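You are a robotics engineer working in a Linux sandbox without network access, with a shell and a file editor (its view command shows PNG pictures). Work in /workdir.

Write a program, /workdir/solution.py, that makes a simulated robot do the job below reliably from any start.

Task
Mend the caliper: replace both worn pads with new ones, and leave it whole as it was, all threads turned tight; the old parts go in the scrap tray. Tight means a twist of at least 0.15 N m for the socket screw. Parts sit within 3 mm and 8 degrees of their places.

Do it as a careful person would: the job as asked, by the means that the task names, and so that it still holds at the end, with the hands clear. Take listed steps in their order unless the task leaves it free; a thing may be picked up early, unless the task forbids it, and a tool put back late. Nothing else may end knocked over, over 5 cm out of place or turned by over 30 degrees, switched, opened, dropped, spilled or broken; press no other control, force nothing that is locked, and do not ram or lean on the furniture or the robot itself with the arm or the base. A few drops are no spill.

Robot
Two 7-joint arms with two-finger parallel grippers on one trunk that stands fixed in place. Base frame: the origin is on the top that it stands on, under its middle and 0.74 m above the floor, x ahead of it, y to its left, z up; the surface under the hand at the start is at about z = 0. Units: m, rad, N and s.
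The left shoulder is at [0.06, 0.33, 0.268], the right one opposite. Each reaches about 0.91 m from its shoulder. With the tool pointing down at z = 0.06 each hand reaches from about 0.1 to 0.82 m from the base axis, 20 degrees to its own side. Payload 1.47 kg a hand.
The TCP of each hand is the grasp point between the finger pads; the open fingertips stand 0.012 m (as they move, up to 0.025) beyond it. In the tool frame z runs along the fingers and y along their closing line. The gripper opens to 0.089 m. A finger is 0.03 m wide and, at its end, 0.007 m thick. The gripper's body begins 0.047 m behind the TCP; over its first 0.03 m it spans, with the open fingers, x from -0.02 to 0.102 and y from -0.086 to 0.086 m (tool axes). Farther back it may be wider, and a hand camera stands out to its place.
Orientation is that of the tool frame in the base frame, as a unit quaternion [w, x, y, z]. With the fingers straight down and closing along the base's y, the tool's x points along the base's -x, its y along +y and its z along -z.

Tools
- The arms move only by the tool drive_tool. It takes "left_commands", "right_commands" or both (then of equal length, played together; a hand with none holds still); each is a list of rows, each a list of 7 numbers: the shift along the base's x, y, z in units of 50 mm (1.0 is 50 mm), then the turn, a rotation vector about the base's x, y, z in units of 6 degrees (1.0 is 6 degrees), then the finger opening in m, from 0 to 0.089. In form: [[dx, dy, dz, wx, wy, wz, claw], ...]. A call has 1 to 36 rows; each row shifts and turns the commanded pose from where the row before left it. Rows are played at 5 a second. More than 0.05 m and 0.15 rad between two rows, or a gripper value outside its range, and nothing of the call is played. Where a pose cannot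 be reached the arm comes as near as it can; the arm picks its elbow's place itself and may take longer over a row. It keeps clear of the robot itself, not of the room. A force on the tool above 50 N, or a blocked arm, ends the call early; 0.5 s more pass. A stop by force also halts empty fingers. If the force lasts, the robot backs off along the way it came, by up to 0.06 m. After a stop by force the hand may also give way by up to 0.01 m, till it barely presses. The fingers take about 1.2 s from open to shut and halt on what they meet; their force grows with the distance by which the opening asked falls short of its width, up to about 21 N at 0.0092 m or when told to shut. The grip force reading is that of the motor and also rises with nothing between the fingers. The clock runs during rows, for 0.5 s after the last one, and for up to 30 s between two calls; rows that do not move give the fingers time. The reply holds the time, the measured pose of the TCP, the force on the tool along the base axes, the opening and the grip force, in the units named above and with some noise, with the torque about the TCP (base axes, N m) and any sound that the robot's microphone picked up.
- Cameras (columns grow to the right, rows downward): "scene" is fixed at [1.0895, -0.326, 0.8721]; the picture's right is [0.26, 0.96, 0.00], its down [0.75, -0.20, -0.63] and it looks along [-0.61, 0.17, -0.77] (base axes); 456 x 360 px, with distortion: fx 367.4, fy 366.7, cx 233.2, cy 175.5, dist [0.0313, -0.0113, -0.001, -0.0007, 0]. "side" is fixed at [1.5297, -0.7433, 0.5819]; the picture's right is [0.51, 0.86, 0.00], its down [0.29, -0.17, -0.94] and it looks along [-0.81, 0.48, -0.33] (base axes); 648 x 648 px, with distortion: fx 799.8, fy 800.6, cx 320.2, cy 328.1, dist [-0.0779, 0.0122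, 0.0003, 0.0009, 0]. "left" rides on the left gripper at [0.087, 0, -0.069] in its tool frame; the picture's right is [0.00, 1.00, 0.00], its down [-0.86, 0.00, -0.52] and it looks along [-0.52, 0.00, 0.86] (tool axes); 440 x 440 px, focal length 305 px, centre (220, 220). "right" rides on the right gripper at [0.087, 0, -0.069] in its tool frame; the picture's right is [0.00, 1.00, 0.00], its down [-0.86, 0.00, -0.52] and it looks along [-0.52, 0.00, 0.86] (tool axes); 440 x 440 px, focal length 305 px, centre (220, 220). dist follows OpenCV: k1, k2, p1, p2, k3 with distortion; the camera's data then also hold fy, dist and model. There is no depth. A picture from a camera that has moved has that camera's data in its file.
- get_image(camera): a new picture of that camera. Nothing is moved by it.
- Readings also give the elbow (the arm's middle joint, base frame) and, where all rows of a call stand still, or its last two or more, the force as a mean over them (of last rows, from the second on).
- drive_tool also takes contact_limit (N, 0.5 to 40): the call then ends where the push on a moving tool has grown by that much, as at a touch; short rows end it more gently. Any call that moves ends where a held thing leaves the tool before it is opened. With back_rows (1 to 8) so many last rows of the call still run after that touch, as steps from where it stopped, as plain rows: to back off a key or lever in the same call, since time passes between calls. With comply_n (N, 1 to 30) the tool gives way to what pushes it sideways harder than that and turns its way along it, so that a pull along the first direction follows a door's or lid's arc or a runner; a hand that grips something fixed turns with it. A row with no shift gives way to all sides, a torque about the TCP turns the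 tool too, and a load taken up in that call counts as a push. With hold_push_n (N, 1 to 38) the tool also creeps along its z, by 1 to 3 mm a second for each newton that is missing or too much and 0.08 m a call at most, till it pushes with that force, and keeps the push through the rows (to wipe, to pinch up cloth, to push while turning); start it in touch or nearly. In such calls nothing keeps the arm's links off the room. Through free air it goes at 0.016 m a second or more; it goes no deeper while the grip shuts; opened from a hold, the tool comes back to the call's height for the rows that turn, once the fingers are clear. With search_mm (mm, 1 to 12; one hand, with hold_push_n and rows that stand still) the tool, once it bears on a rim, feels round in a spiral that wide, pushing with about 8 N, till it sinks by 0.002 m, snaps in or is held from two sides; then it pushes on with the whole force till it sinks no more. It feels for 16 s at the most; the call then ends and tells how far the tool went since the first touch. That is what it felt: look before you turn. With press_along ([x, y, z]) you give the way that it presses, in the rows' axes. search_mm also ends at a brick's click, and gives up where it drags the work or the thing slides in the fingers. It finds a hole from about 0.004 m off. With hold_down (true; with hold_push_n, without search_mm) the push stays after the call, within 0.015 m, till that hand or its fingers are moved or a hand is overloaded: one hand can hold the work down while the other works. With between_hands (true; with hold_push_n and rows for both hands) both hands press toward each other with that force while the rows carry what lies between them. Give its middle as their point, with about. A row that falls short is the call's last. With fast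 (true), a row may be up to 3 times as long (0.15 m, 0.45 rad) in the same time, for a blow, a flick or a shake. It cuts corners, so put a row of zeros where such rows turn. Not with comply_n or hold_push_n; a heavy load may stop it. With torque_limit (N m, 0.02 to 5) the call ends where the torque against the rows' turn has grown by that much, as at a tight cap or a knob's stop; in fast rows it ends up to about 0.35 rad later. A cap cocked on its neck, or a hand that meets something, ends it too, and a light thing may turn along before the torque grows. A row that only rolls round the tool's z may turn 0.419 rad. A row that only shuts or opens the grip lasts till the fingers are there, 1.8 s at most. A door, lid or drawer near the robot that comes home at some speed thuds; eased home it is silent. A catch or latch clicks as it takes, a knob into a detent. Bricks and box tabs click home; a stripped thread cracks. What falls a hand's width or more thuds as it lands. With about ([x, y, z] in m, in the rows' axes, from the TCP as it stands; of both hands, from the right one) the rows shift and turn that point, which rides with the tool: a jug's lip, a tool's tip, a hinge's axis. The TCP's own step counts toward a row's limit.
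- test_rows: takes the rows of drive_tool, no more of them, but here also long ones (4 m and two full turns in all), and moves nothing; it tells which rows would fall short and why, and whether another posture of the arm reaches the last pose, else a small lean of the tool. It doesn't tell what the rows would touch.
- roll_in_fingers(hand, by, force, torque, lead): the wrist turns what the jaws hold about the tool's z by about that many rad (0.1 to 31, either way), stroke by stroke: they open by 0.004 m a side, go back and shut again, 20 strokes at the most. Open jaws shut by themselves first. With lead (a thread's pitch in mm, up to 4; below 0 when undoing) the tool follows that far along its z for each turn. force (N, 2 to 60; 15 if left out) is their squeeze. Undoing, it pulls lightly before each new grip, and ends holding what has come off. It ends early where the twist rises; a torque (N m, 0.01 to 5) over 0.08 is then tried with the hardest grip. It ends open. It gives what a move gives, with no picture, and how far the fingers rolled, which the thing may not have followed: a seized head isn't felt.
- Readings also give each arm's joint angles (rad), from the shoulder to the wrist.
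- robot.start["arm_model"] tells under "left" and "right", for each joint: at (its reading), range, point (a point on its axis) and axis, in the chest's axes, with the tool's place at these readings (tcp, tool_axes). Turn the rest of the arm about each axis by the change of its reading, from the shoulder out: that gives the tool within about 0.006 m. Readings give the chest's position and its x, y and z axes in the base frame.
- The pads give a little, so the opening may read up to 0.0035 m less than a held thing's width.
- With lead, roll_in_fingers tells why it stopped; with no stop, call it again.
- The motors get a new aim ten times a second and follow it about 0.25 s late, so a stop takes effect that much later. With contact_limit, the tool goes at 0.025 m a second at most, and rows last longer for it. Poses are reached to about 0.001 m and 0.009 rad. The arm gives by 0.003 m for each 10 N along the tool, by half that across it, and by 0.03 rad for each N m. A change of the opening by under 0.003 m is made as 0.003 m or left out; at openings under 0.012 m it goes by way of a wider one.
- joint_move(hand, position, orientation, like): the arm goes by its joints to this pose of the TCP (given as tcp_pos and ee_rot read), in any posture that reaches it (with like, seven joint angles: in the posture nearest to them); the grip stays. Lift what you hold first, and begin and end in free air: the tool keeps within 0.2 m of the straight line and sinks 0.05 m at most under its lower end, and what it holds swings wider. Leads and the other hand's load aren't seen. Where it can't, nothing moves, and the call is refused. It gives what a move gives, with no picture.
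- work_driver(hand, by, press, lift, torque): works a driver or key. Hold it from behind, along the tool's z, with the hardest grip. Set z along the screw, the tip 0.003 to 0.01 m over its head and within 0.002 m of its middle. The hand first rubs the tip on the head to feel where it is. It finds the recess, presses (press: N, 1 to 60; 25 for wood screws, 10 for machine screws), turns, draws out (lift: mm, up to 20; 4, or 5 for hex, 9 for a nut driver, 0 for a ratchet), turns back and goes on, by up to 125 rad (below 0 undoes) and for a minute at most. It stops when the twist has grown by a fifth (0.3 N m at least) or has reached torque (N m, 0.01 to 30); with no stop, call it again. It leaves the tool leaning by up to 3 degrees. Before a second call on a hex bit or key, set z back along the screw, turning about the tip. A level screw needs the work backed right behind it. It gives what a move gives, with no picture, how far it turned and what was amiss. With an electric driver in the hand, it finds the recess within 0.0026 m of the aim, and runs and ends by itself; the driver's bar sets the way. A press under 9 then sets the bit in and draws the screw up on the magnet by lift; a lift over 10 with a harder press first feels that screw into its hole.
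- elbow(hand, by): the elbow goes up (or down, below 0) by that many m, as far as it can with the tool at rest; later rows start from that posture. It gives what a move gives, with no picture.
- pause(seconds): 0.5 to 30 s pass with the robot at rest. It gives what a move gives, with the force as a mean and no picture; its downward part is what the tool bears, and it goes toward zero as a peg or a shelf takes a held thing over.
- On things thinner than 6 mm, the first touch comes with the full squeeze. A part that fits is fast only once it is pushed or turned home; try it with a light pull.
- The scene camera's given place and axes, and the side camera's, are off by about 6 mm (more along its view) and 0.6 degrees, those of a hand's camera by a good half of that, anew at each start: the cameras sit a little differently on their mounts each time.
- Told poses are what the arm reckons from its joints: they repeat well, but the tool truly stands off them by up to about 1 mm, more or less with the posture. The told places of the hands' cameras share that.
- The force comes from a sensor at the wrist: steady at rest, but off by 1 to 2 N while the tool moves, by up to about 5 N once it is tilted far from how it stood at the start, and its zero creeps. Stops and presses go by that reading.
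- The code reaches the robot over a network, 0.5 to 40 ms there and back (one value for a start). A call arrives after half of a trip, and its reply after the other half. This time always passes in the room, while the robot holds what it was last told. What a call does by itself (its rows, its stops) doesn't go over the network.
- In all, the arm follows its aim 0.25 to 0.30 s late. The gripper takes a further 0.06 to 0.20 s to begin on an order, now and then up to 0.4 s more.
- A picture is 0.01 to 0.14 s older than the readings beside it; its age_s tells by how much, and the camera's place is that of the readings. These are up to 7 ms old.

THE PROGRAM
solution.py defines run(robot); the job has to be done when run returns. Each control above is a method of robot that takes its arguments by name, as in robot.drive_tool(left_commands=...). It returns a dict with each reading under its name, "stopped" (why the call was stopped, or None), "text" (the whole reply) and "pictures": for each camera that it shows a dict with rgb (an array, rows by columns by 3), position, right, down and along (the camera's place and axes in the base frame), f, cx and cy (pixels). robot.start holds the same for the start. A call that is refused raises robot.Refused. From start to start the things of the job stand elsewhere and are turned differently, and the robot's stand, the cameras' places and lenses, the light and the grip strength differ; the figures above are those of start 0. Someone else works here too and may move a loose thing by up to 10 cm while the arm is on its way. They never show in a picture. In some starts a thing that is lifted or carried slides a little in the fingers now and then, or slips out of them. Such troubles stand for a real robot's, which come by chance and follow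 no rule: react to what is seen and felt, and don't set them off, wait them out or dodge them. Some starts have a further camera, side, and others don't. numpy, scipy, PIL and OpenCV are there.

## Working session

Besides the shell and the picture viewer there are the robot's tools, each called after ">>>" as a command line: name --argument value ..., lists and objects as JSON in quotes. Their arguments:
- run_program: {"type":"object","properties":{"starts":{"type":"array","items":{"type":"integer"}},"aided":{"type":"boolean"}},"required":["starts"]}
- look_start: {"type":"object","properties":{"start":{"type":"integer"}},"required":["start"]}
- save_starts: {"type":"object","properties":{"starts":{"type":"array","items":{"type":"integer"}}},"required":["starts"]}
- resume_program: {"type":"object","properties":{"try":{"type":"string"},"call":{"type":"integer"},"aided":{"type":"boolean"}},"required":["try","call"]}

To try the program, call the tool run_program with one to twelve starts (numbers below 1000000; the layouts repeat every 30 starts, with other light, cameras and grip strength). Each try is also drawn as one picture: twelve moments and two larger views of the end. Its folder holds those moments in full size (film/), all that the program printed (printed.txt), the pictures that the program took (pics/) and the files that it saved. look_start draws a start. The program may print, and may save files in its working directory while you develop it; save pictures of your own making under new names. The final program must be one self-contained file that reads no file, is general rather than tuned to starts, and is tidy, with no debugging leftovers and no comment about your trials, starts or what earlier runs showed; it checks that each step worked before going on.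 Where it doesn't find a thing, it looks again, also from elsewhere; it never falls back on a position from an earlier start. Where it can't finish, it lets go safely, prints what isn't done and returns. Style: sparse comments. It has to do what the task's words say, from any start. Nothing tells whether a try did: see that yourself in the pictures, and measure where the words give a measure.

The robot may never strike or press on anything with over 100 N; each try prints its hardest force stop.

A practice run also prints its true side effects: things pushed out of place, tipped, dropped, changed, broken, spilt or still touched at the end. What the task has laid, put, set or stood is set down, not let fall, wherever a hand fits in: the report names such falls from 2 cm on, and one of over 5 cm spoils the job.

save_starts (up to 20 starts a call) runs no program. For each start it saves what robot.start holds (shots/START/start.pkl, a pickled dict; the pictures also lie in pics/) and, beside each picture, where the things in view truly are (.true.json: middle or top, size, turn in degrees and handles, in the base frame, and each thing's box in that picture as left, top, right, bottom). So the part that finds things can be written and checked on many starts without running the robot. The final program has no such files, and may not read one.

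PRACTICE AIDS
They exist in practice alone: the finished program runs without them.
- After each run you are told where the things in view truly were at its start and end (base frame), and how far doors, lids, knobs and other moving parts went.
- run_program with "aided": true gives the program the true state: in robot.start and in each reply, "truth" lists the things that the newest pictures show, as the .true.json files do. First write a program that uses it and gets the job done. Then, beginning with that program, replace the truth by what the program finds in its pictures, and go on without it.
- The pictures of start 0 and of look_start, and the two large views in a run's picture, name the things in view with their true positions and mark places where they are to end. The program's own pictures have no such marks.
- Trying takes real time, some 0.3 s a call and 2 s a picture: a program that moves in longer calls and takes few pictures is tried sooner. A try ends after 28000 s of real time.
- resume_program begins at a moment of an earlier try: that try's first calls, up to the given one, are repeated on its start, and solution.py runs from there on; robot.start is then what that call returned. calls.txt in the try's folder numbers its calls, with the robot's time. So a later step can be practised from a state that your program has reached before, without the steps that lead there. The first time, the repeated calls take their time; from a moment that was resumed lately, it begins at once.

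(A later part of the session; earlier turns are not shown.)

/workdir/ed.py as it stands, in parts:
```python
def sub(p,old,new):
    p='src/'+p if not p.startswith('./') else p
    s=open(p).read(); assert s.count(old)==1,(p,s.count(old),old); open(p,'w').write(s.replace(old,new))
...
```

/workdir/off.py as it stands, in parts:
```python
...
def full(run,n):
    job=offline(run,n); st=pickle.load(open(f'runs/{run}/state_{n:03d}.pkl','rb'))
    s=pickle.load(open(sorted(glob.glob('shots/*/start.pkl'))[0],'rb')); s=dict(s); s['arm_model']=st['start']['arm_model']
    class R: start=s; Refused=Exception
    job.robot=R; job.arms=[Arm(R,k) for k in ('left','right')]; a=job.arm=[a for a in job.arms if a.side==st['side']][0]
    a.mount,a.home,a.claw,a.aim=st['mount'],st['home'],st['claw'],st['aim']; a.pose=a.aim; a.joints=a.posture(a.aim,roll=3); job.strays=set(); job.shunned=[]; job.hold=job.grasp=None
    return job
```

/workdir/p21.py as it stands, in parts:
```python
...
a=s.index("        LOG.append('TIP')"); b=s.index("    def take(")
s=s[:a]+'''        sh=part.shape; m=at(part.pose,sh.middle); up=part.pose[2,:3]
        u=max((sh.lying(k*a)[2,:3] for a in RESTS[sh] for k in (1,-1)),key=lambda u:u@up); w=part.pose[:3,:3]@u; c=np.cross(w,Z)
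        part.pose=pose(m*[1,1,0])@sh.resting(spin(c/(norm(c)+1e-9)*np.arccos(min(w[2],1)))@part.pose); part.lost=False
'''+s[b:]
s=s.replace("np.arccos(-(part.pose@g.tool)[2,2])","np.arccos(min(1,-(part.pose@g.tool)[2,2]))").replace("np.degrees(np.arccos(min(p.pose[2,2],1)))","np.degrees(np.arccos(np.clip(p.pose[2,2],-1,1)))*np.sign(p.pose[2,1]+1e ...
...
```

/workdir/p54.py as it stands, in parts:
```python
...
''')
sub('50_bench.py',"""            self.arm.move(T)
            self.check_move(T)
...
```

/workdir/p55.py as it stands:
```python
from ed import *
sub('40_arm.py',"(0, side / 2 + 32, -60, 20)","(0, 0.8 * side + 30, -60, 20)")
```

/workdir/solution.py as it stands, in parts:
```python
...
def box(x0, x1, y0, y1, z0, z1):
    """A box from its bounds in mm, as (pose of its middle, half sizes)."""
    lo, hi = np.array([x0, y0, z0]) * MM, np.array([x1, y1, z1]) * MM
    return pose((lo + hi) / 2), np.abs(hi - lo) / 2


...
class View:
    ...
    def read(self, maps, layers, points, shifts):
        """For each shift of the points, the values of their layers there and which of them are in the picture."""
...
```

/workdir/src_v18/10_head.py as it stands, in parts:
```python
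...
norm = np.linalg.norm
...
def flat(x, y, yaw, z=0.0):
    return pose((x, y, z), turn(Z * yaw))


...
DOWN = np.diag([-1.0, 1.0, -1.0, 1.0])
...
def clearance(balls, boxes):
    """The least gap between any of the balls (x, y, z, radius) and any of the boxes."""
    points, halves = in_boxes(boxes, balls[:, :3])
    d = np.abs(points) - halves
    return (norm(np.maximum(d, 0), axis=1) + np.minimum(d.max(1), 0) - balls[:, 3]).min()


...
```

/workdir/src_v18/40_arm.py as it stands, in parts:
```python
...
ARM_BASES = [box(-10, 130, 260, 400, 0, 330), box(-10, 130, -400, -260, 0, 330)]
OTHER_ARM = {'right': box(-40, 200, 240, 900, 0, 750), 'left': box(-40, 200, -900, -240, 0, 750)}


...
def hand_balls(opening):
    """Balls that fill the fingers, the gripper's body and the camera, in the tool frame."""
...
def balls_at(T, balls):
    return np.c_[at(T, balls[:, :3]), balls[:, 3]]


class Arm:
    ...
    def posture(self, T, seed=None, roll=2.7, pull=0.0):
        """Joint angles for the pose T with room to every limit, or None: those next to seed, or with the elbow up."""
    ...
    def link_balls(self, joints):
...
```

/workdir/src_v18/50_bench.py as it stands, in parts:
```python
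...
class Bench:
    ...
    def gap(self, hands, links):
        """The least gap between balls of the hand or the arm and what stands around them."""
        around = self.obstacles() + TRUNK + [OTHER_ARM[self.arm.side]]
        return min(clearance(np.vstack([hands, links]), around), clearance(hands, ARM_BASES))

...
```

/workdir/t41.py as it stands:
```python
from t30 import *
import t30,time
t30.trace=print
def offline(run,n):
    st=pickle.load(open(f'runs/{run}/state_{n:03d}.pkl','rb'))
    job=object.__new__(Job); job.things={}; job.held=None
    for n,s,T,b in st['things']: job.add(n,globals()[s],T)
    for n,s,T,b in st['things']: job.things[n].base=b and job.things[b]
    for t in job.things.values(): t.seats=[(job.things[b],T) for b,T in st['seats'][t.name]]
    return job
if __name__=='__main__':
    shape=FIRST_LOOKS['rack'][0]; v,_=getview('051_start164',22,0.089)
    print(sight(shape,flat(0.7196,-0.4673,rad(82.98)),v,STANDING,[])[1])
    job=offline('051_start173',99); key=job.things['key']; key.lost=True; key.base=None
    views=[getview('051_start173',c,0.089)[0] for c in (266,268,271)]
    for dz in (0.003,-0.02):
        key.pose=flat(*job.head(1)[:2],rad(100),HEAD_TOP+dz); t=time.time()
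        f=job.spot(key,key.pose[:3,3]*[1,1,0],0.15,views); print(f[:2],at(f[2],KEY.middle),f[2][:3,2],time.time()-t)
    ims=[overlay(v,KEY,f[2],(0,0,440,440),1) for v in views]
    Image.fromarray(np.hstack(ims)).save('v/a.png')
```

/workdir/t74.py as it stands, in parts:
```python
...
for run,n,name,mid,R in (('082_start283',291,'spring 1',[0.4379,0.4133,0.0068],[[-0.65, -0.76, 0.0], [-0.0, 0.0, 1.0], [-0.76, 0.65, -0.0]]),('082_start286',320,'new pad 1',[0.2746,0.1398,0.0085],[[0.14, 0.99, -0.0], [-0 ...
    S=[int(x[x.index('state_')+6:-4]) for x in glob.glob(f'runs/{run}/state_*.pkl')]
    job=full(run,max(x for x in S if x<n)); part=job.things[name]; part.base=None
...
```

```bash
cd /workdir && cat off.py && ls runs/083_start297 | head -40 && cat > t75.py <<'EOF'
from off import *
run='083_start297'
S=[int(x[x.index('state_')+6:-4]) for x in glob.glob(f'runs/{run}/state_*.pkl')]
job=full(run,max(x for x in S if x<222))
L,R=job.arms
side=1
T = flat(0.2, side * 0.64, np.pi + side * 1.15, 0.45) @ DOWN
jl=L.posture(T); print(jl)
_,bl=L.link_balls(jl)
for j in ([ 1.4814,0.1929,0.0033,2.042,-0.4429,1.4009,2.5345],[1.016,0.187,0.45,2.059,-0.49,1.421,2.475],[0.274,0.581,1.36,2.012,-0.819,1.682,2.761],[0.895,0.363,0.656,2.026,-0.618,1.531,2.651]):
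    tool,br=R.link_balls(np.array(j)); br=np.vstack([br,balls_at(tool,hand_balls(0.03))])
    d=norm(br[:,None,:3]-bl[None,:,:3],axis=2)-br[:,None,3]-bl[None,:,3]
    i,k=np.unravel_index(d.argmin(),d.shape)
    print(np.round(tool[:3,3],3),np.round(tool[:3,2],2),round(d.min(),3),i,np.round(br[i],3),k,np.round(bl[k],3),'box',round(clearance(br,[OTHER_ARM['right']]),3))
print(np.round(bl[:12],3))
EOF
python3 t75.py
```

```text
from t41 import *
import t30
t30.trace=lambda *a:None
np.set_printoptions(precision=2,suppress=True,linewidth=200)
def full(run,n):
    job=offline(run,n); st=pickle.load(open(f'runs/{run}/state_{n:03d}.pkl','rb'))
    s=pickle.load(open(sorted(glob.glob('shots/*/start.pkl'))[0],'rb')); s=dict(s); s['arm_model']=st['start']['arm_model']
    class R: start=s; Refused=Exception
    job.robot=R; job.arms=[Arm(R,k) for k in ('left','right')]; a=job.arm=[a for a in job.arms if a.side==st['side']][0]
    a.mount,a.home,a.claw,a.aim=st['mount'],st['home'],st['claw'],st['aim']; a.pose=a.aim; a.joints=a.posture(a.aim,roll=3); job.strays=set(); job.shunned=[]; job.hold=job.grasp=None
    return job
calls.txt
film
film.png
log.txt
pics
printed.txt
solution.py
state_022.pkl
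state_084.pkl
state_139.pkl
state_147.pkl
state_164.pkl
state_180.pkl
state_197.pkl
state_215.pkl
state_242.pkl
state_264.pkl
state_282.pkl
state_300.pkl
state_325.pkl
state_343.pkl
state_403.pkl
state_451.pkl
state_459.pkl
[-1.3  -0.9  -0.    2.25  0.    1.79 -0.15]
[0.19 0.05 0.16] [ 0.39 -0.45 -0.81] -0.056 34 [0.1  0.16 0.36 0.07] 4 [0.12 0.21 0.34 0.05] box 0.014
[0.2  0.04 0.16] [ 0.35 -0.46 -0.82] -0.051 34 [0.12 0.15 0.36 0.07] 4 [0.12 0.21 0.34 0.05] box 0.022
[0.2  0.04 0.16] [ 0.35 -0.45 -0.82] -0.052 34 [0.12 0.15 0.36 0.07] 4 [0.12 0.21 0.34 0.05] box 0.021
[0.19 0.03 0.13] [ 0.4  -0.55 -0.74] -0.049 34 [0.09 0.17 0.31 0.07] 4 [0.12 0.21 0.34 0.05] box 0.009
[[0.14 0.31 0.27 0.05]
 [0.14 0.28 0.29 0.05]
 [0.13 0.26 0.31 0.05]
 [0.12 0.24 0.33 0.05]
 [0.12 0.21 0.34 0.05]
 [0.12 0.21 0.34 0.05]
 [0.1  0.22 0.34 0.05]
 [0.07 0.23 0.34 0.05]
 [0.05 0.23 0.34 0.05]
 [0.03 0.24 0.34 0.05]
 [0.03 0.24 0.34 0.05]
 [0.03 0.2  0.37 0.05]]
```

```bash
cd /workdir && cat > t76.py <<'EOF'
from off import *
run='083_start297'
S=[int(x[x.index('state_')+6:-4]) for x in glob.glob(f'runs/{run}/state_*.pkl')]
job=full(run,max(x for x in S if x<222))
for A,side in zip(job.arms,(1,-1)):
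    T = flat(0.2, side * 0.64, np.pi + side * 1.15, 0.45) @ DOWN
    print(A.side, A.home[:3,3])
    jl=A.posture(T); print(jl)
    if jl is None: continue
    _,bl=A.link_balls(jl)
    print(np.round(bl[[0,4,9,12,14,17,19,24,29,34]]*1000).astype(int))
EOF
python3 t76.py; head -12 runs/083_start297/calls.txt | cut -c1-400; head -12 runs/083_start296/calls.txt | cut -c1-400; grep -c "meet the other arm" runs/0[6-8]*/log.txt | grep -v ":0"
```

```text
left [0.32 0.04 0.4 ]
[-1.3  -0.9  -0.    2.25  0.    1.79 -0.15]
[[142 307 268  50]
 [116 214 345  50]
 [ 34 237 345  50]
 [ 16 173 398  51]
 [ -2 110 451  51]
 [  3 125 472  78]
 [  7 141 492  78]
 [  2 125 568  70]
 [ 92 447 642  58]
 [200 640 697  66]]
right [ 0.37 -0.28  0.3 ]
[-1.15 -0.38  0.    1.77 -0.    1.75  0.  ]
[[ 137 -295  268   50]
 [ 119 -254  382   50]
 [  41 -289  382   50]
 [  28 -260  461   51]
 [  15 -232  540   51]
 [  25 -254  550   78]
 [  36 -276  560   78]
 [  30 -263  636   70]
 [ 169 -571  697   58]
 [ 200 -640  697   66]]
1 1.2 s drive_tool
2 2.6 s drive_tool
3 7.4 s joint_move
4 9.7 s joint_move
5 11.7 s joint_move
6 11.7 s get_image
7 11.8 s get_image
8 11.8 s get_image
9 14.0 s joint_move
10 14.0 s get_image
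11 16.2 s drive_tool
12 16.2 s get_image
1 1.0 s drive_tool
2 2.0 s drive_tool
3 6.7 s joint_move
4 8.8 s joint_move
5 11.1 s joint_move
6 11.2 s get_image
7 11.2 s get_image
8 11.2 s get_image
9 14.2 s joint_move
10 14.2 s get_image
11 16.4 s drive_tool
12 16.4 s get_image
runs/065_start207/log.txt:1
runs/075_start237/log.txt:1
runs/081_start267/log.txt:2
runs/083_start297/log.txt:8
```

```bash
cd /workdir && cat > p56.py <<'EOF'
from ed import *
sub('40_arm.py',"""OTHER_ARM = {'right': box(-40, 200, 240, 900, 0, 750), 'left': box(-40, 200, -900, -240, 0, 750)}
""","""OTHER_ARM = {'right': [box(-40, 200, 240, 900, 0, 750), box(-50, 170, 190, 240, 290, 700)],
             'left': [box(-40, 200, -900, -240, 0, 750), box(-50, 170, -240, -190, 290, 700)]}
""")
sub('50_bench.py',"TRUNK + [OTHER_ARM[self.arm.side]]","TRUNK + OTHER_ARM[self.arm.side]")
EOF
python3 p56.py && python3 build.py final && awk 'length>125' solution.py; sed -n 1,300p solution.py
```

```text
2048 lines
"""Replaces both brake pads of a caliper: screws, bar, springs and pads out, then all back in."""
import copy
import itertools
from collections import namedtuple
from contextlib import suppress
from functools import cache, cached_property, partial

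import cv2
import numpy as np
from scipy.ndimage import label
from scipy.optimize import least_squares
from scipy.spatial.transform import Rotation

X, Y, Z = np.eye(3)
MM = 0.001
rad = np.radians
norm = np.linalg.norm


# ---------------------------------------------------------------- poses

def turn(vector):
    return cv2.Rodrigues(np.asarray(vector, float))[0]


def turn_of(R):
    return cv2.Rodrigues(np.ascontiguousarray(R[:3, :3]))[0].ravel()


def pose(p=(0, 0, 0), R=None):
    T = np.eye(4)
    T[:3, 3] = p
    if R is not None:
        T[:3, :3] = R
    return T


def spin(vector):
    return pose(R=turn(vector))


def flat(x, y, yaw, z=0.0):
    return pose((x, y, z), turn(Z * yaw))


def inv(T):
    return pose(-T[:3, :3].T @ T[:3, 3], T[:3, :3].T)


def at(T, points):
    return np.asarray(points, float) @ T[:3, :3].T + T[:3, 3]


def yaw_of(T):
    return np.arctan2(T[1, 0], T[0, 0])


def wrap(angle):
    return (angle + np.pi) % (2 * np.pi) - np.pi


def nudged(T, twist):
    """T shifted by twist[:3] and turned by twist[3:] about its own origin, in the outer axes."""
    return pose(T[:3, 3] + twist[:3], turn(twist[3:]) @ T[:3, :3])


def gap_between(A, B):
    return np.r_[B[:3, 3] - A[:3, 3], turn_of(B[:3, :3] @ A[:3, :3].T)]


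def raised(T, height):
    return pose(Z * height) @ T


def upright(T):
    return T[2, 2] > np.cos(rad(12))


DOWN = np.diag([-1.0, 1.0, -1.0, 1.0])
CORNERS = np.array(list(itertools.product((-1, 1), repeat=3)))


def box(x0, x1, y0, y1, z0, z1):
    """A box from its bounds in mm, as (pose of its middle, half sizes)."""
    lo, hi = np.array([x0, y0, z0]) * MM, np.array([x1, y1, z1]) * MM
    return pose((lo + hi) / 2), np.abs(hi - lo) / 2


def placed(T, boxes):
    return [(T @ B, half) for B, half in boxes]


def grown(boxes, margin):
    return [(B, half + margin) for B, half in boxes]


def in_boxes(boxes, points):
    """The points in each box's own frame (box, axis, point), and the boxes' half sizes."""
    frames, halves = (np.array(column) for column in zip(*boxes))
    back = frames[:, :3, :3].transpose(0, 2, 1)
    return back @ np.transpose(points) - back @ frames[:, :3, 3:], halves[..., None]


def clearance(balls, boxes):
    """The least gap between any of the balls (x, y, z, radius) and any of the boxes."""
    points, halves = in_boxes(boxes, balls[:, :3])
    d = np.abs(points) - halves
    return (norm(np.maximum(d, 0), axis=1) + np.minimum(d.max(1), 0) - balls[:, 3]).min()


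def hidden(eye, points, boxes):
    """Which points lie behind one of the boxes, seen from eye."""
    local, halves = in_boxes(boxes, np.vstack([eye, points]))
    eye, rays = local[..., :1], local[..., 1:] - local[..., :1] + 1e-12
    halves = np.maximum(halves - 0.6 * MM, 0.1 * MM)
    a, b = (-halves - eye) / rays, (halves - eye) / rays
    near, far = np.minimum(a, b).max(1), np.maximum(a, b).min(1)
    return ((near < far) & (near < 1) & (far > 0)).any(0)


# ---------------------------------------------------------------- shapes (mm)

def line(a, b, count, aside=0.0):
    """Points on a straight edge, each with the edge's direction and how far aside it shows, from wherever it is seen."""
    a, b = np.array(a, float), np.array(b, float)
    along = (b - a) / norm(b - a)
    return np.c_[np.linspace(a + 1.2 * along, b - 1.2 * along, count), np.tile(np.r_[along, aside], (count, 1))]


def rod(bottom, top, radius, count):
    return np.vstack([line((0, 0, bottom), (0, 0, top), count, aside) for aside in (-radius, radius)])


def outline(corners, counts):
    return np.vstack([line(a, b, n) for a, b, n in zip(corners, corners[1:], counts) if n])


def frame(x, y, z, nx, ny):
    return outline([(-x, -y, z), (x, -y, z), (x, y, z), (-x, y, z), (-x, -y, z)], (nx, ny, nx, ny))


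def ring(x, y, z, radius, count=16):
    c, s = np.cos(np.arange(count) * 2 * np.pi / count), np.sin(np.arange(count) * 2 * np.pi / count)
    return np.c_[x + radius * c, y + radius * s, z + 0 * c, -s, c, 0 * c, 0 * c]


def mirrored(axes, *edges):
    edges = np.vstack(edges)
    for axis in axes:
        edges = np.vstack([edges, edges * (1 - 2 * (np.arange(7) % 3 == 'xy'.index(axis)))])
    return edges


def twinned(axes, *blocks):
    blocks = list(blocks)
    for k in (2 * 'xy'.index(axis) for axis in axes):
        blocks += [b[:k] + (-b[k + 1], -b[k]) + b[k + 2:] for b in blocks if b[k] != -b[k + 1]]
    return blocks


# bounds of hue (degrees), saturation and brightness against the bench's
TINTS = {
    'red': ((-8, 10), (0.42, 2), (0.15, 9)),
    'orange': ((13, 26), (0.55, 2), (0.5, 9)),
    'yellow': ((38, 56), (0.45, 2), (0.6, 9)),
    'wood': ((25, 37), (0.3, 0.65), (0.3, 9)),
    'brown': ((11, 25), (0.42, 0.75), (0.15, 1.05)),
    'blue': ((212, 240), (0.35, 2), (0.12, 9)),
    'slate': ((195, 235), (0.08, 0.4), (0.15, 0.8)),
    'black': ((-99, 399), (-1, 0.3), (-1, 0.62)),
    'white': ((-99, 399), (-1, 0.14), (1.1, 9)),
    'steel': ((-99, 399), (-1, 0.3), (0.2, 9)),
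}
TINT = {name: k for k, name in enumerate(TINTS)}


class Shape:
    """Boxes for clearance and hiding, sharp edges for fitting and coloured dots for searching."""

    def __init__(self, blocks, edges, pitch=8.0):
        self.boxes = [box(*b[:6]) for b in blocks]
        self.edges = np.vstack(edges) * [MM, MM, MM, 1, 1, 1, MM]
        self.corners = np.vstack([at(B, CORNERS * half) for B, half in self.boxes])
        self.middle = (self.corners.min(0) + self.corners.max(0)) / 2
        dots = [np.zeros((0, 4))]
        for b in (b for b in blocks if len(b) > 6):
            lo, hi = np.array(b[0:6:2], float), np.array(b[1:6:2], float)
            counts = np.maximum(np.round((hi - lo) / pitch), 1).astype(int)
            grid = [l + (h - l) * (np.arange(n) + 0.5) / n for l, h, n in zip(lo, hi, counts)]
            for axis, bound in itertools.product(range(3), (lo, hi)):
                face = grid[:axis] + [[bound[axis]]] + grid[axis + 1:]
                dots.append(list(itertools.product(*face, [TINT[b[6]]])))
        dots = np.vstack(dots)
        self.dots, self.tints = dots[:, :3] * MM, dots[:, 3].astype(int)

    def joined(self, other, T):
        """This shape with another one standing at T in it."""
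        both = copy.copy(self)
        both.boxes = self.boxes + placed(T, other.boxes)
        moved = np.c_[at(T, other.edges[:, :3]), other.edges[:, 3:6] @ T[:3, :3].T, other.edges[:, 6]]
        both.edges = np.vstack([self.edges, moved])
        both.dots, both.tints = np.vstack([self.dots, at(T, other.dots)]), np.r_[self.tints, other.tints]
        return both

    def resting(self, T):
        """The pose, turned like T, in which it touches the bench with its middle over the origin."""
        T = pose(R=T[:3, :3]) @ pose(-self.middle)
        return raised(T, -at(T, self.corners)[:, 2].min())

    def lying(self, angle):
        """The resting pose in which it is tipped by that many degrees about its longer level axis."""
        return self.resting(spin((X, Y)[np.ptp(self.corners[:, :2], axis=0).argmax()] * rad(angle)))


def pad_shape(tint, lining):
    """Origin under the middle of the back plate; the lining faces +y."""
    plate = outline([(0, 2.5, 68), (15, 2.5, 68), (15, 2.5, 52), (52, 2.5, 52), (52, 2.5, 0), (0, 2.5, 0)],
                    (5, 4, 10, 12, 10))
    face = outline([(1, lining, 49), (42, lining, 49), (42, lining, 5), (1, lining, 5)], (8, 6, 4))
    ends = [line((52, -2.5, z), (52, 2.5, z), 4) for z in (2, 50)]
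    ends += [line((42, 2.5, z), (42, lining, z), int(lining / 2)) for z in (5, 49)]
    return Shape(
        [(-52, 52, -2.5, 2.5, 0, 52, tint), (-15, 15, -2.5, 2.5, 52, 68, tint), (-42, 42, 2.5, lining, 5, 49)],
        [mirrored('xy', plate), mirrored('x', face, *ends)], 5.0)


# x runs along the pads and y along the bar; the origin is on the bench
CALIPER = Shape(
    twinned('xy', (-127, 127, -80, 80, 0, 6, 'slate'), (-96, 96, -58, 58, 6, 36, 'slate'),
            (-81, 81, 30, 49, 30, 84.5, 'red'), (55, 81, -30, 30, 30, 84.5, 'red'),
            (20, 52, 49, 68, 42, 74, 'red'), (-17, 17, 45, 76, 45, 108.8, 'red'),
            (14, 17, 45, 76, 108.8, 114.6), (-17, 17, 73, 76, 108.8, 114.6),
            (43.2, 54.6, -20.3, 20.3, 40, 85.3), (-43, 43, -9, 9, 30, 72), (101, 119, 53, 71, 0, 14))
    + [(66, 76, 33, 43, 84, 100), (-76, -66, -43, -33, 84, 100)],
    [mirrored('x', outline([(43.2, -20.3, 85.3), (54.6, -20.3, 85.3), (54.6, 20.3, 85.3), (43.2, 20.3, 85.3),
                            (43.2, -20.3, 85.3)], (5, 14, 5, 14)), line((81.7, -36, 84.1), (81.7, 36, 84.1), 16)),
     mirrored('xy', line((20, 49.5, 84.1), (68, 49.5, 84.1), 10), line((17, 46, 114.6), (17, 74, 114.6), 10)),
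     mirrored('y', line((-50, 29.7, 85.1), (50, 29.7, 85.1), 20), line((-13, 76, 114.6), (13, 76, 114.6), 10),
              ring(0, 58, 108.8, 4.7))], 14.0)
BAR = Shape(
    twinned('y', (-12, 12, -71, 71, 0, 11.3, 'black'), (-12, 12, -32, 32, 11.3, 19.5, 'black'),
            (-12, 12, 32, 37, 11.3, 15.4)),
    [mirrored('xy', outline([(0, 32.1, 19.5), (12, 32.1, 19.5), (12, 0, 19.5)], (4, 10)),
              outline([(0, 42, 11.3), (12, 42, 11.3), (12, 71, 11.3), (0, 71, 11.3)], (4, 8, 4)),
              outline([(12, 0, 0), (12, 71, 0), (0, 71, 0)], (12, 4)))])
SCREW = Shape(
    [(-4.6, 4.6, -4.6, 4.6, 0, 8, 'steel'), (-1, 1, -6.4, 6.4, 0, 8), (-2.8, 2.8, -2.8, 2.8, -20, 0, 'steel')],
    [ring(0, 0, 8, 6.4, 20), ring(0, 0, 0, 6.4, 12), rod(0, 8, 6.4, 3), rod(-20, 0, 3.9, 8)], 4.0)
SPRING = Shape(
    twinned('x', (-17.6, 17.6, -5.2, 5.2, 0, 18, 'steel'), (17.6, 40, -6.6, 6.6, -0.4, 1.2)),
    [frame(17.6, 5.25, 18, 10, 4), mirrored('y', line((-17, 5.25, 0), (17, 5.25, 0), 6)),
     mirrored('xy', outline([(17.6, 5.25, 18), (17.6, 5.25, 1.2), (17.6, 6.6, 1.2), (40.1, 6.6, 1.2), (40.1, 0, 1.2)],
                            (5, 0, 7, 3)))], 5.0)
WORN_PAD, NEW_PAD = pad_shape('brown', 7.5), pad_shape('blue', 13.8)
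# origin at the tip; the handle lies along x
KEY = Shape(
    [(-34.5, 34.5, -5, 5, 79, 90), (-31, 31, -8.8, 8.8, 79, 90, 'yellow'), (-31, 31, -5, 5, 75, 95, 'yellow'),
     (-2.6, 2.6, -2.6, 2.6, 0, 75)],
    [frame(31.3, 5.05, 95, 18, 6), rod(1, 60, 3.25, 14),
     mirrored('y', line((-31, 9, 90.4), (31, 9, 90.4), 16), line((-31, 9, 78.7), (31, 9, 78.7), 10),
              line((-31, 5, 74.6), (31, 5, 74.6), 10), line((-2.3, 1.95, 0), (2.3, 1.95, 0), 12)),
     mirrored('x', line((35, -5, 90.4), (35, 5, 90.4), 6), line((35, -5, 78.7), (35, 5, 78.7), 6),
              line((1.95, -2.3, 0), (1.95, 2.3, 0), 12))], 6.0)
SHAFT = Shape([(-1, 1, -1, 1, 0, 66, 'black'), (-33, 33, -8, 8, 76, 94)], [rod(1, 60, 3.25, 14)], 6.0)
HOLDER = Shape(
    [(-65.8, 65.8, -24.9, 24.9, 0, 35.8, 'wood')],
    [frame(65.9, 25, 35.8, 20, 10), frame(65.9, 25, 0, 12, 6),
     ring(-35, 0, 35.8, 5.1, 12), ring(11.4, 0, 35.8, 5.4, 12), ring(47.2, 0, 35.8, 5.4, 12)], 12.0)
RACK = Shape(
    twinned('xy', (-66, 66, 34.7, 48, 0, 25.8, 'wood'), (-66, 66, -14.7, 14.7, 0, 25.8, 'wood'),
            (54.3, 66, 14.7, 34.7, 0, 25.8, 'wood'), (-66, 66, -48, 48, 0, 5.8)),
    [frame(66.1, 48.1, 25.8, 20, 16), frame(66.1, 48.1, 0, 12, 10),
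     mirrored('y', frame(54.3, 10, 25.8, 14, 5) + [0, 24.7, 0, 0, 0, 0, 0])], 12.0)
TRAY = Shape(
    twinned('xy', (-85, 85, -85, 85, 0, 4, 'orange'), (-85, 85, 80, 85, 4, 30, 'orange'),
            (80, 85, -80, 80, 4, 30, 'orange')),
    [frame(85, 85, 30, 20, 20), frame(85, 85, 0, 12, 12)], 22.0)
BOARD = Shape(
    [(-210, 210, 0, 4, 0, 302), (-190, -115, 0, 0, 158, 178, 'red'), (-75, 25, 0, 0, 25, 52, 'red'),
     (72, 88, 0, 0, 25, 95, 'red'), (165, 180, 0, 0, 25, 95, 'red'), (30, 200, 0, 0, 275, 295, 'white'),
     (-200, 200, 0, 0, 132, 148, 'white'), (42, 66, 0, 0, 10, 120, 'white'), (186, 206, 0, 0, 10, 120, 'white')],
    [outline([(-210, 0, 0), (210, 0, 0), (210, 0, 302), (-210, 0, 302), (-210, 0, 0)], (30, 24, 30, 24))], 14.0)
BOARD_SEAT = pose((0, -0.096, 0.003), turn(X * -0.524))
LEAFLET = Shape([(-210, 210, -92, 96, 0, 2), (-3, 3, -20, 80, 0, 120)],
                [line((-210, -92, 0), (210, -92, 0), 2)]).joined(BOARD, BOARD_SEAT)
LEAFLET_BERTH = placed(BOARD_SEAT, [box(-218, 218, -8, 12, 55, 310)]) + [box(-11, 11, -28, 88, 0, 128)]

BAR_SEAT = pose((0, 0, 0.109))
SCREWS_IN_BAR = [pose((0, s * 0.058, 0.011)) for s in (-1, 1)]
SCREW_SEATS = [raised(BAR_SEAT @ T, 0.0075) for T in SCREWS_IN_BAR]
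LOOSE_HEADS = [box(*b) for b in twinned('y', (-8, 8, 50, 66, 11, 30))]
SPRING_SEATS = [pose((0, s * 0.0241, 0.09)) for s in (-1, 1)]
PAD_SEATS = [flat(0, -0.0243, 0, 0.038), flat(0, 0.0243, np.pi, 0.038)]
NEW_PAD_SEATS = [T @ pose(Y * -0.4 * MM) for T in PAD_SEATS]
PADS_IN_RACK = [pose((0, s * 0.0247 - 0.00625, 0.0058), turn(X * -0.075)) for s in (-1, 1)]
KEY_IN_HOLDER = flat(-0.035, 0, np.pi / 2, 0.006)

# ---------------------------------------------------------------- pictures

def camera_pose(picture):
```

```bash
cd /workdir && cat > unused.py <<'EOF'
import ast,re,collections
s=open('solution.py').read(); t=ast.parse(s)
words=collections.Counter(re.findall(r'\w+',s))
for n in ast.walk(t):
    if isinstance(n,(ast.FunctionDef,ast.ClassDef)) and words[n.name]<2: print('unused def',n.name)
    if isinstance(n,ast.alias) and words[(n.asname or n.name)]<2: print('unused import',n.name)
    if isinstance(n,ast.Attribute) and isinstance(n.ctx,ast.Store) and words[n.attr]<2: print('unused attr',n.attr)
loads={n.id for n in ast.walk(t) if isinstance(n,ast.Name) and isinstance(n.ctx,ast.Load)}
for n in t.body:
    if isinstance(n,ast.Assign):
        for m in ast.walk(n):
            if isinstance(m,ast.Name) and isinstance(m.ctx,ast.Store) and m.id not in loads: print('unused global',m.id)
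for f in ast.walk(t):
    if isinstance(f,ast.FunctionDef):
        st={m.id for m in ast.walk(f) if isinstance(m,ast.Name) and isinstance(m.ctx,ast.Store)}|{a.arg for a in f.args.args}
        ld={m.id for m in ast.walk(f) if isinstance(m,ast.Name) and isinstance(m.ctx,ast.Load)}
        for v in st-ld-{'_'}: print('unused local',f.name,v)
EOF
python3 unused.py; grep -n -E "open\(|pickle|print\(|truth|#" solution.py | grep -v -e '-----'; cp solution.py final_v3.py; rm -rf src_v18; cp -r src src_v18; sed -n 300,545p solution.py
```

```text
unused local lose self
161:# bounds of hue (degrees), saturation and brightness against the bench's
227:# x runs along the pads and y along the bar; the origin is on the bench
255:# origin at the tip; the handle lies along x
434:            # grey is no sign of a steel part, but any other colour tells against one
757:# how each thing looks at the start: shape, then the tint, height and width of its boldest patch, and its symmetry
800:        # a key that has slipped out may still stand in a screw
1085:    # leaning one way, the handle hides the shaft from the camera
1281:            # seen from far behind, the key's handle hides the very edges that would tell against a fit
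1307:            # the loose screws tug at the bar as they find their holes, so it passes that height briskly
1354:# pairs of faces to pinch: their middle (mm), the axis across them, their distance (mm) and a cost
1369:# the ways to lie; the key can also stand on its tip and one end of its handle
1374:# the angles from upright to let go at on the way back to upright, the best first
2044:            print(f'Could not {name}: {trouble}.')
2047:    print(f'Not done: {", ".join(undone)}.' if undone else 'Both pads are replaced and both screws are tight.')
def camera_pose(picture):
    u, _, vt = np.linalg.svd(np.c_[picture['right'], picture['down'], picture['along']])
    return pose(picture['position'], u @ vt)


class View:
    """One picture with its camera's pose and the boxes of the hand that may hide things in it."""

    def __init__(self, picture, mount=np.eye(4), blinds=()):
        self.rgb = np.asarray(picture['rgb'])[..., :3]
        self.told = camera_pose(picture)
        self.camera = self.told @ mount
        self.focal = float(picture['f']), float(picture.get('fy', picture['f']))
        self.centre = float(picture['cx']) - 0.5, float(picture['cy']) - 0.5
        self.dist = [float(k) for k in picture.get('dist', (0, 0))[:2]]
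        self.size = np.array(self.rgb.shape[1::-1])
        self.blinds = list(blinds)
        self.tone = cv2.GaussianBlur(np.sqrt(self.rgb.astype(np.float32) / 255 + 0.02), (0, 0), 0.7)

    def pixels(self, x, y, z):
        """Columns and rows of points given in the camera's frame."""
        z = np.maximum(z, 1e-3)
        x, y = np.clip(x / z, -1.5, 1.5), np.clip(y / z, -1.5, 1.5)
        if any(self.dist):
            r2 = x * x + y * y
            bulge = 1 + r2 * (self.dist[0] + self.dist[1] * r2)
            x, y = x * bulge, y * bulge
        return x * self.focal[0] + self.centre[0], y * self.focal[1] + self.centre[1]

    def project(self, points, camera=None):
        return np.transpose(self.pixels(*at(inv(self.camera if camera is None else camera), points).T))

    def inside(self, uv, rim=3):
        return ((uv > rim) & (uv < self.size - 1 - rim)).all(-1)

    def read(self, maps, layers, points, shifts):
        """For each shift of the points, the values of their layers there and which of them are in the picture."""
        to_camera, (width, height) = inv(self.camera), self.size.tolist()
        u, v = self.pixels(*(np.float32(at(to_camera, points).T[:, None])
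                             + np.float32(to_camera[:3, :3] @ shifts.T)[..., None]))
        inside = (u > 1) & (u < width - 2) & (v > 1) & (v < height - 2)
        cells = ((v + 0.5).astype(np.int32) + np.int32(layers * height)) * width + (u + 0.5).astype(np.int32)
        return maps.take(cells, mode='clip'), inside

    @cached_property
    def tint_maps(self):
        """For each tint, how well each pixel suits it, from 0 to 255."""
        rgb = cv2.GaussianBlur(self.rgb.astype(np.float32), (0, 0), 0.8) + 2
        plain = (rgb.max(2) < 1.35 * rgb.min(2)) & (rgb.mean(2) > 60)
        rgb = rgb / np.median(rgb[plain] if plain.any() else rgb.reshape(-1, 3), axis=0)
        hue, *rest = cv2.split(cv2.cvtColor(rgb.astype(np.float32), cv2.COLOR_RGB2HSV))
        planes = [(hue + 60) % 360 - 60] + rest
        return np.array([np.uint8(255 * np.prod([np.clip(np.minimum(plane - lo, hi - plane) / blur + 0.5, 0, 1)
                                                 for plane, (lo, hi), blur in zip(planes, bounds, (6, 0.1, 0.15))], 0))
                         for bounds in TINTS.values()])

    @cached_property
    def edge_maps(self):
        """For eight directions, the distance in eighths of a pixel to an edge that runs across it."""
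        gx, gy = (cv2.Sobel(self.tone, -1, *d, scale=1 / 8) for d in ((1, 0), (0, 1)))
        xx, xy, yy = (gx * gx).sum(2), (gx * gy).sum(2), (gy * gy).sum(2)
        strength, angle = np.sqrt(xx + yy), 0.5 * np.arctan2(2 * xy, xx - yy)
        v, u = np.indices(strength.shape, np.float32)
        sides = [cv2.remap(strength, u + s * np.cos(angle), v + s * np.sin(angle), cv2.INTER_LINEAR) for s in (-1, 1)]
        crest = (strength >= np.maximum(*sides)) & (strength > 0.014)
        edges = [crest & (np.abs(np.cos(angle - k * np.pi / 8)) > np.cos(0.3)) for k in range(8)]
        return np.array([np.uint8(np.minimum(cv2.distanceTransform(np.uint8(~edge), cv2.DIST_L2, 3), 31) * 8 + 0.5)
                         for edge in edges])

    def without(self, boxes):
        """This view with all clues wiped out where the boxes show."""
        mask, view = np.zeros(self.rgb.shape[:2], np.uint8), copy.copy(self)
        for B, half in boxes:
            cv2.fillConvexPoly(mask, cv2.convexHull(np.int32(self.project(at(B, CORNERS * half)))), 255)
        view.tint_maps, view.edge_maps = self.tint_maps & ~mask, self.edge_maps | mask
        return view

    def edges_of(self, shape, T, others):
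        """The shape's edge points that show, with their pixels and the normals there."""
        points, ways = at(T, shape.edges[:, :3]), shape.edges[:, 3:6] @ T[:3, :3].T
        sides = np.cross(ways, points - self.camera[:3, 3])
        points = points + sides * shape.edges[:, 6:] / (norm(sides, axis=1, keepdims=True) + 1e-9)
        shows = ~hidden(self.camera[:3, 3], points, placed(T, shape.boxes) + others + self.blinds)
        uv = self.project(points[shows])
        along = self.project(points[shows] + ways[shows] * MM) - uv
        normals = along[:, ::-1] * [-1, 1] / (norm(along, axis=1, keepdims=True) + 1e-9)
        return points[shows], uv, normals

    def edge_offsets(self, uv, normals, radius):
        """How far along each normal the likeliest edge lies, and a weight for it."""
        steps = np.arange(-radius - 1, radius + 1.01, 0.25)
        probe = (uv[:, None] + normals[:, None] * steps[:, None]).astype(np.float32)
        tone = cv2.remap(self.tone, probe[..., 0], probe[..., 1], cv2.INTER_CUBIC)
        rise, steps = norm(tone[:, 4:] - tone[:, :-4], axis=2), steps[3:-3]
        before, mid, after = rise[:, :-2], rise[:, 1:-1], rise[:, 2:]
        merit = (mid >= before) * (mid > after) * np.minimum(mid, 0.12) * np.exp(-0.85 * (steps / radius) ** 2)
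        best = np.arange(len(uv)), merit.argmax(1)
        fine = 0.125 * (before - after)[best] / np.minimum((before - 2 * mid + after)[best], -1e-9)
        found = (merit[best] > 0) & (mid[best] > 0.015) & self.inside(uv)
        return steps[best[1]] + np.clip(fine, -0.25, 0.25), found * np.minimum(mid[best] / 0.06, 1)


def grid(a, b, span, step):
    """Shifts on a square lattice in the plane of the directions a and b."""
    ticks = np.arange(-round(span / step), round(span / step) + 1) * step
    return (ticks[:, None, None] * a + ticks[:, None] * b).reshape(-1, 3)


def thinned(count, most):
    return np.linspace(0, count - 1, min(count, most)).astype(int)


def scan(shape, poses, shifts, views, others=(), blur=2 * MM, colours=True):
    """The best of the poses, each tried with each shift, by edges and colours; with its score from 0 to 1."""
    best, middle, colours = (-1, poses[0]), poses[0][:3, 3], colours and len(shape.dots) > 0
    views, steel = [view for view in views if view.inside(view.project(middle), -250)], all(shape.tints == TINT['steel'])
    for T in poses:
        total, count = np.zeros((2, 2, len(shifts)))
        for view in views:
            points, _, normals = view.edges_of(shape, T, list(others))
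            layers = np.round(np.arctan2(normals[:, 1], normals[:, 0]) / (np.pi / 8)).astype(int) % 8
            reach = np.clip(blur * view.focal[0] / norm(middle - view.camera[:3, 3]), 1, 8)
            clues = [(view.edge_maps, layers, points, np.exp(-0.5 * (np.arange(256) / 8 / reach) ** 2))]
            if colours:
                dots = at(T, shape.dots)
                shows = ~hidden(view.camera[:3, 3], dots, placed(T, shape.boxes) + list(others) + view.blinds)
                clues.append((view.tint_maps, shape.tints[shows], dots[shows], np.arange(256) / 255))
            for k, (maps, layers, points, worth) in enumerate(clues):
                some = thinned(len(points), 120)
                values, inside = view.read(maps, layers[some], points[some], shifts)
                total[k] += (np.float32(worth).take(values) * inside).sum(1)
                count[k] += inside.sum(1)
        scores = (total / (count + 12))[:1 + (colours and not steel)].mean(0)
        if steel:
            # grey is no sign of a steel part, but any other colour tells against one
            scores *= (total[1] + 3) / (count[1] + 3)
        if scores.max() > best[0]:
            best = scores.max(), pose(T[:3, 3] + shifts[scores.argmax()], T[:3, :3])
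    return best


def refine(shape, T, views, spread, others=(), axes=None, radii=(4, 3, 2.5, 2, 1.5, 1.5)):
    """Fits the edges. The pose may move by about spread (3 shifts, 3 turns) in the frame axes.

    Gives the pose and the share of the edge points that lie on an edge."""
    axes = flat(*T[:2, 3], yaw_of(T), T[2, 3]) if axes is None else axes
    start, twist, share = T, np.zeros(6), 0.0
    for radius in radii:
        A, b, hits = [np.diag(1 / np.asarray(spread))], [-twist / spread], []
        for view in views:
            points, uv, normals = view.edges_of(shape, T, list(others))
            if not view.inside(uv).any():
                continue
            offsets, weights = view.edge_offsets(uv, normals, radius)
            hits += list(((np.abs(offsets) < 0.9) & (weights > 0.3))[view.inside(uv)])
            ways = [np.tile(w, (len(uv), 1)) for w in axes[:3, :3].T]
            ways += [np.cross(w, points - axes[:3, 3]) for w in ways]
            slopes = np.array([((view.project(points + w * 1e-5) - uv) * normals).sum(1) / 1e-5 for w in ways]).T
            weights = np.sqrt(weights / (1 + (offsets / (0.35 * radius)) ** 2)) / 0.7
            A.append(slopes * weights[:, None])
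            b.append(offsets * weights)
        twist = twist + np.linalg.lstsq(np.vstack(A), np.concatenate(b), rcond=None)[0]
        T = axes @ nudged(np.eye(4), twist) @ inv(axes) @ start
        share = sum(hits) / (len(hits) + 5)
    return T, share


def spread_of(x, y, z, rx, ry, rz):
    """A spread from mm and degrees."""
    return np.r_[np.array([x, y, z]) * MM, rad([rx, ry, rz])]


STANDING = spread_of(5, 5, 0.4, 0.15, 0.15, 4)


def yawed(T, angles):
    return [nudged(T, np.r_[0, 0, 0, 0, 0, a]) for a in rad(angles)]


def search(shape, poses, views, span, others=()):
    """Finds a thing that stands on the bench within span of one of the poses."""
    _, T = scan(shape, poses, grid(X, Y, span, 6 * MM), views, others, 4 * MM)
    return scan(shape, yawed(T, np.arange(-8, 9, 2)), grid(X, Y, 7.5 * MM, 1.5 * MM), views, others, 1.2 * MM)


def sight(shape, T, view, spread, others):
    """Fits a shape near the pose T. Gives the pose and the share of its edges that match."""
    fit = partial(refine, shape, views=[view], spread=spread, others=others, radii=(3, 2.5, 2, 1.5, 1.5))
    poses = yawed(T, np.degrees(spread[5]) * np.array([0, -1, -0.5, 0.5, 1]))
    shifts = grid(X, Y, 2 * spread[0], spread[0] / 3)
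    found = [fit(scan(shape, poses, shifts, [view], others, spread[0] / 3, colours)[1]) for colours in (True, False)]
    kept, moved = fit(T), max(found, key=lambda pair: pair[1])
    return moved if moved[1] > kept[1] + 0.05 else kept


def climb(shape, T, views, others):
    """Fits a shape that may lie any way, from a rough pose. Gives the pose and the share of its edges that match."""
    cube = np.array(list(itertools.product(range(-2, 3), repeat=3)))
    for step in np.array([4, 4, 3, 3, 2, 2, 1.5, 1]) * MM:
        middle = pose(at(T, shape.middle))
        turns = [middle @ spin(way * step * 55) @ inv(middle) @ T for way in np.vstack([0 * X, X, Y, Z, -X, -Y, -Z])]
        _, T = scan(shape, turns, cube * step, views, others, step * 0.8)
    return refine(shape, T, views, spread_of(2, 2, 2, 3, 3, 3), others, pose(at(T, shape.middle)))


def likely_spots(views, tint, height, width, centre, radius):
    """The places on the bench, within radius of centre, where most of a colour shows at that height."""
    x, y = np.meshgrid(*(np.arange(-radius, radius, 0.01) + c for c in centre[:2]))
    total, seen = np.zeros(x.shape), np.full(x.shape, 0.5)
    for view in views:
        values, inside = view.read(view.tint_maps, TINT[tint], np.c_[x.flat, y.flat, 0 * x.ravel()], Z[None] * height)
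        total, seen = total + (values * inside).reshape(x.shape), seen + inside.reshape(x.shape)
    heat, spots = cv2.GaussianBlur(total / seen, (0, 0), width / 0.03), []
    heat[np.hypot(x - centre[0], y - centre[1]) > radius] = -1
    peaks = heat >= cv2.dilate(heat, np.ones((3, 3)))
    for allowed in [True] * 5 + [peaks] * 3:
        k = np.where(allowed, heat, -2).argmax()
        spots.append((x.flat[k], y.flat[k]))
        heat[np.hypot(x - x.flat[k], y - y.flat[k]) < max(0.6 * width, 0.05)] = -1
    return spots


def mount_from(shape, T, views):
    """The hand camera's true pose against its told one, and the pose of the shape, from several views."""
    points = shape.edges[::4, :3]
    targets = []
    for view in views:
        _, own = search(shape, yawed(T, (-10, 0, 10)), [view], 24 * MM)
        own, share = refine(shape, own, [view], spread_of(4, 4, 6, 1, 1, 2), axes=own @ pose(Z * 0.1),
                            radii=(5, 4, 3, 3, 2, 2, 1.5, 1.5))
        if share > 0.5:
            targets.append((view, view.project(at(own, points))))
    if len(targets) < 3:
        return None
    spread = np.r_[spread_of(4, 4, 5, 0.6, 0.6, 0.6), spread_of(30, 30, 0.3, 0.05, 0.05, 20)]

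    def misses(x):
        mount, stand = nudged(np.eye(4), (x * spread)[:6]), nudged(T, (x * spread)[6:])
        return np.concatenate([x] + [0.2 * (view.project(at(stand, points), view.told @ mount) - uv).ravel()
                                     for view, uv in targets])

    x = least_squares(misses, np.zeros(12), loss='soft_l1').x
    if np.sqrt(np.mean(misses(x)[12:] ** 2)) / 0.2 > 1.2:
        return None
    return nudged(np.eye(4), (x * spread)[:6]), nudged(T, (x * spread)[6:])
```

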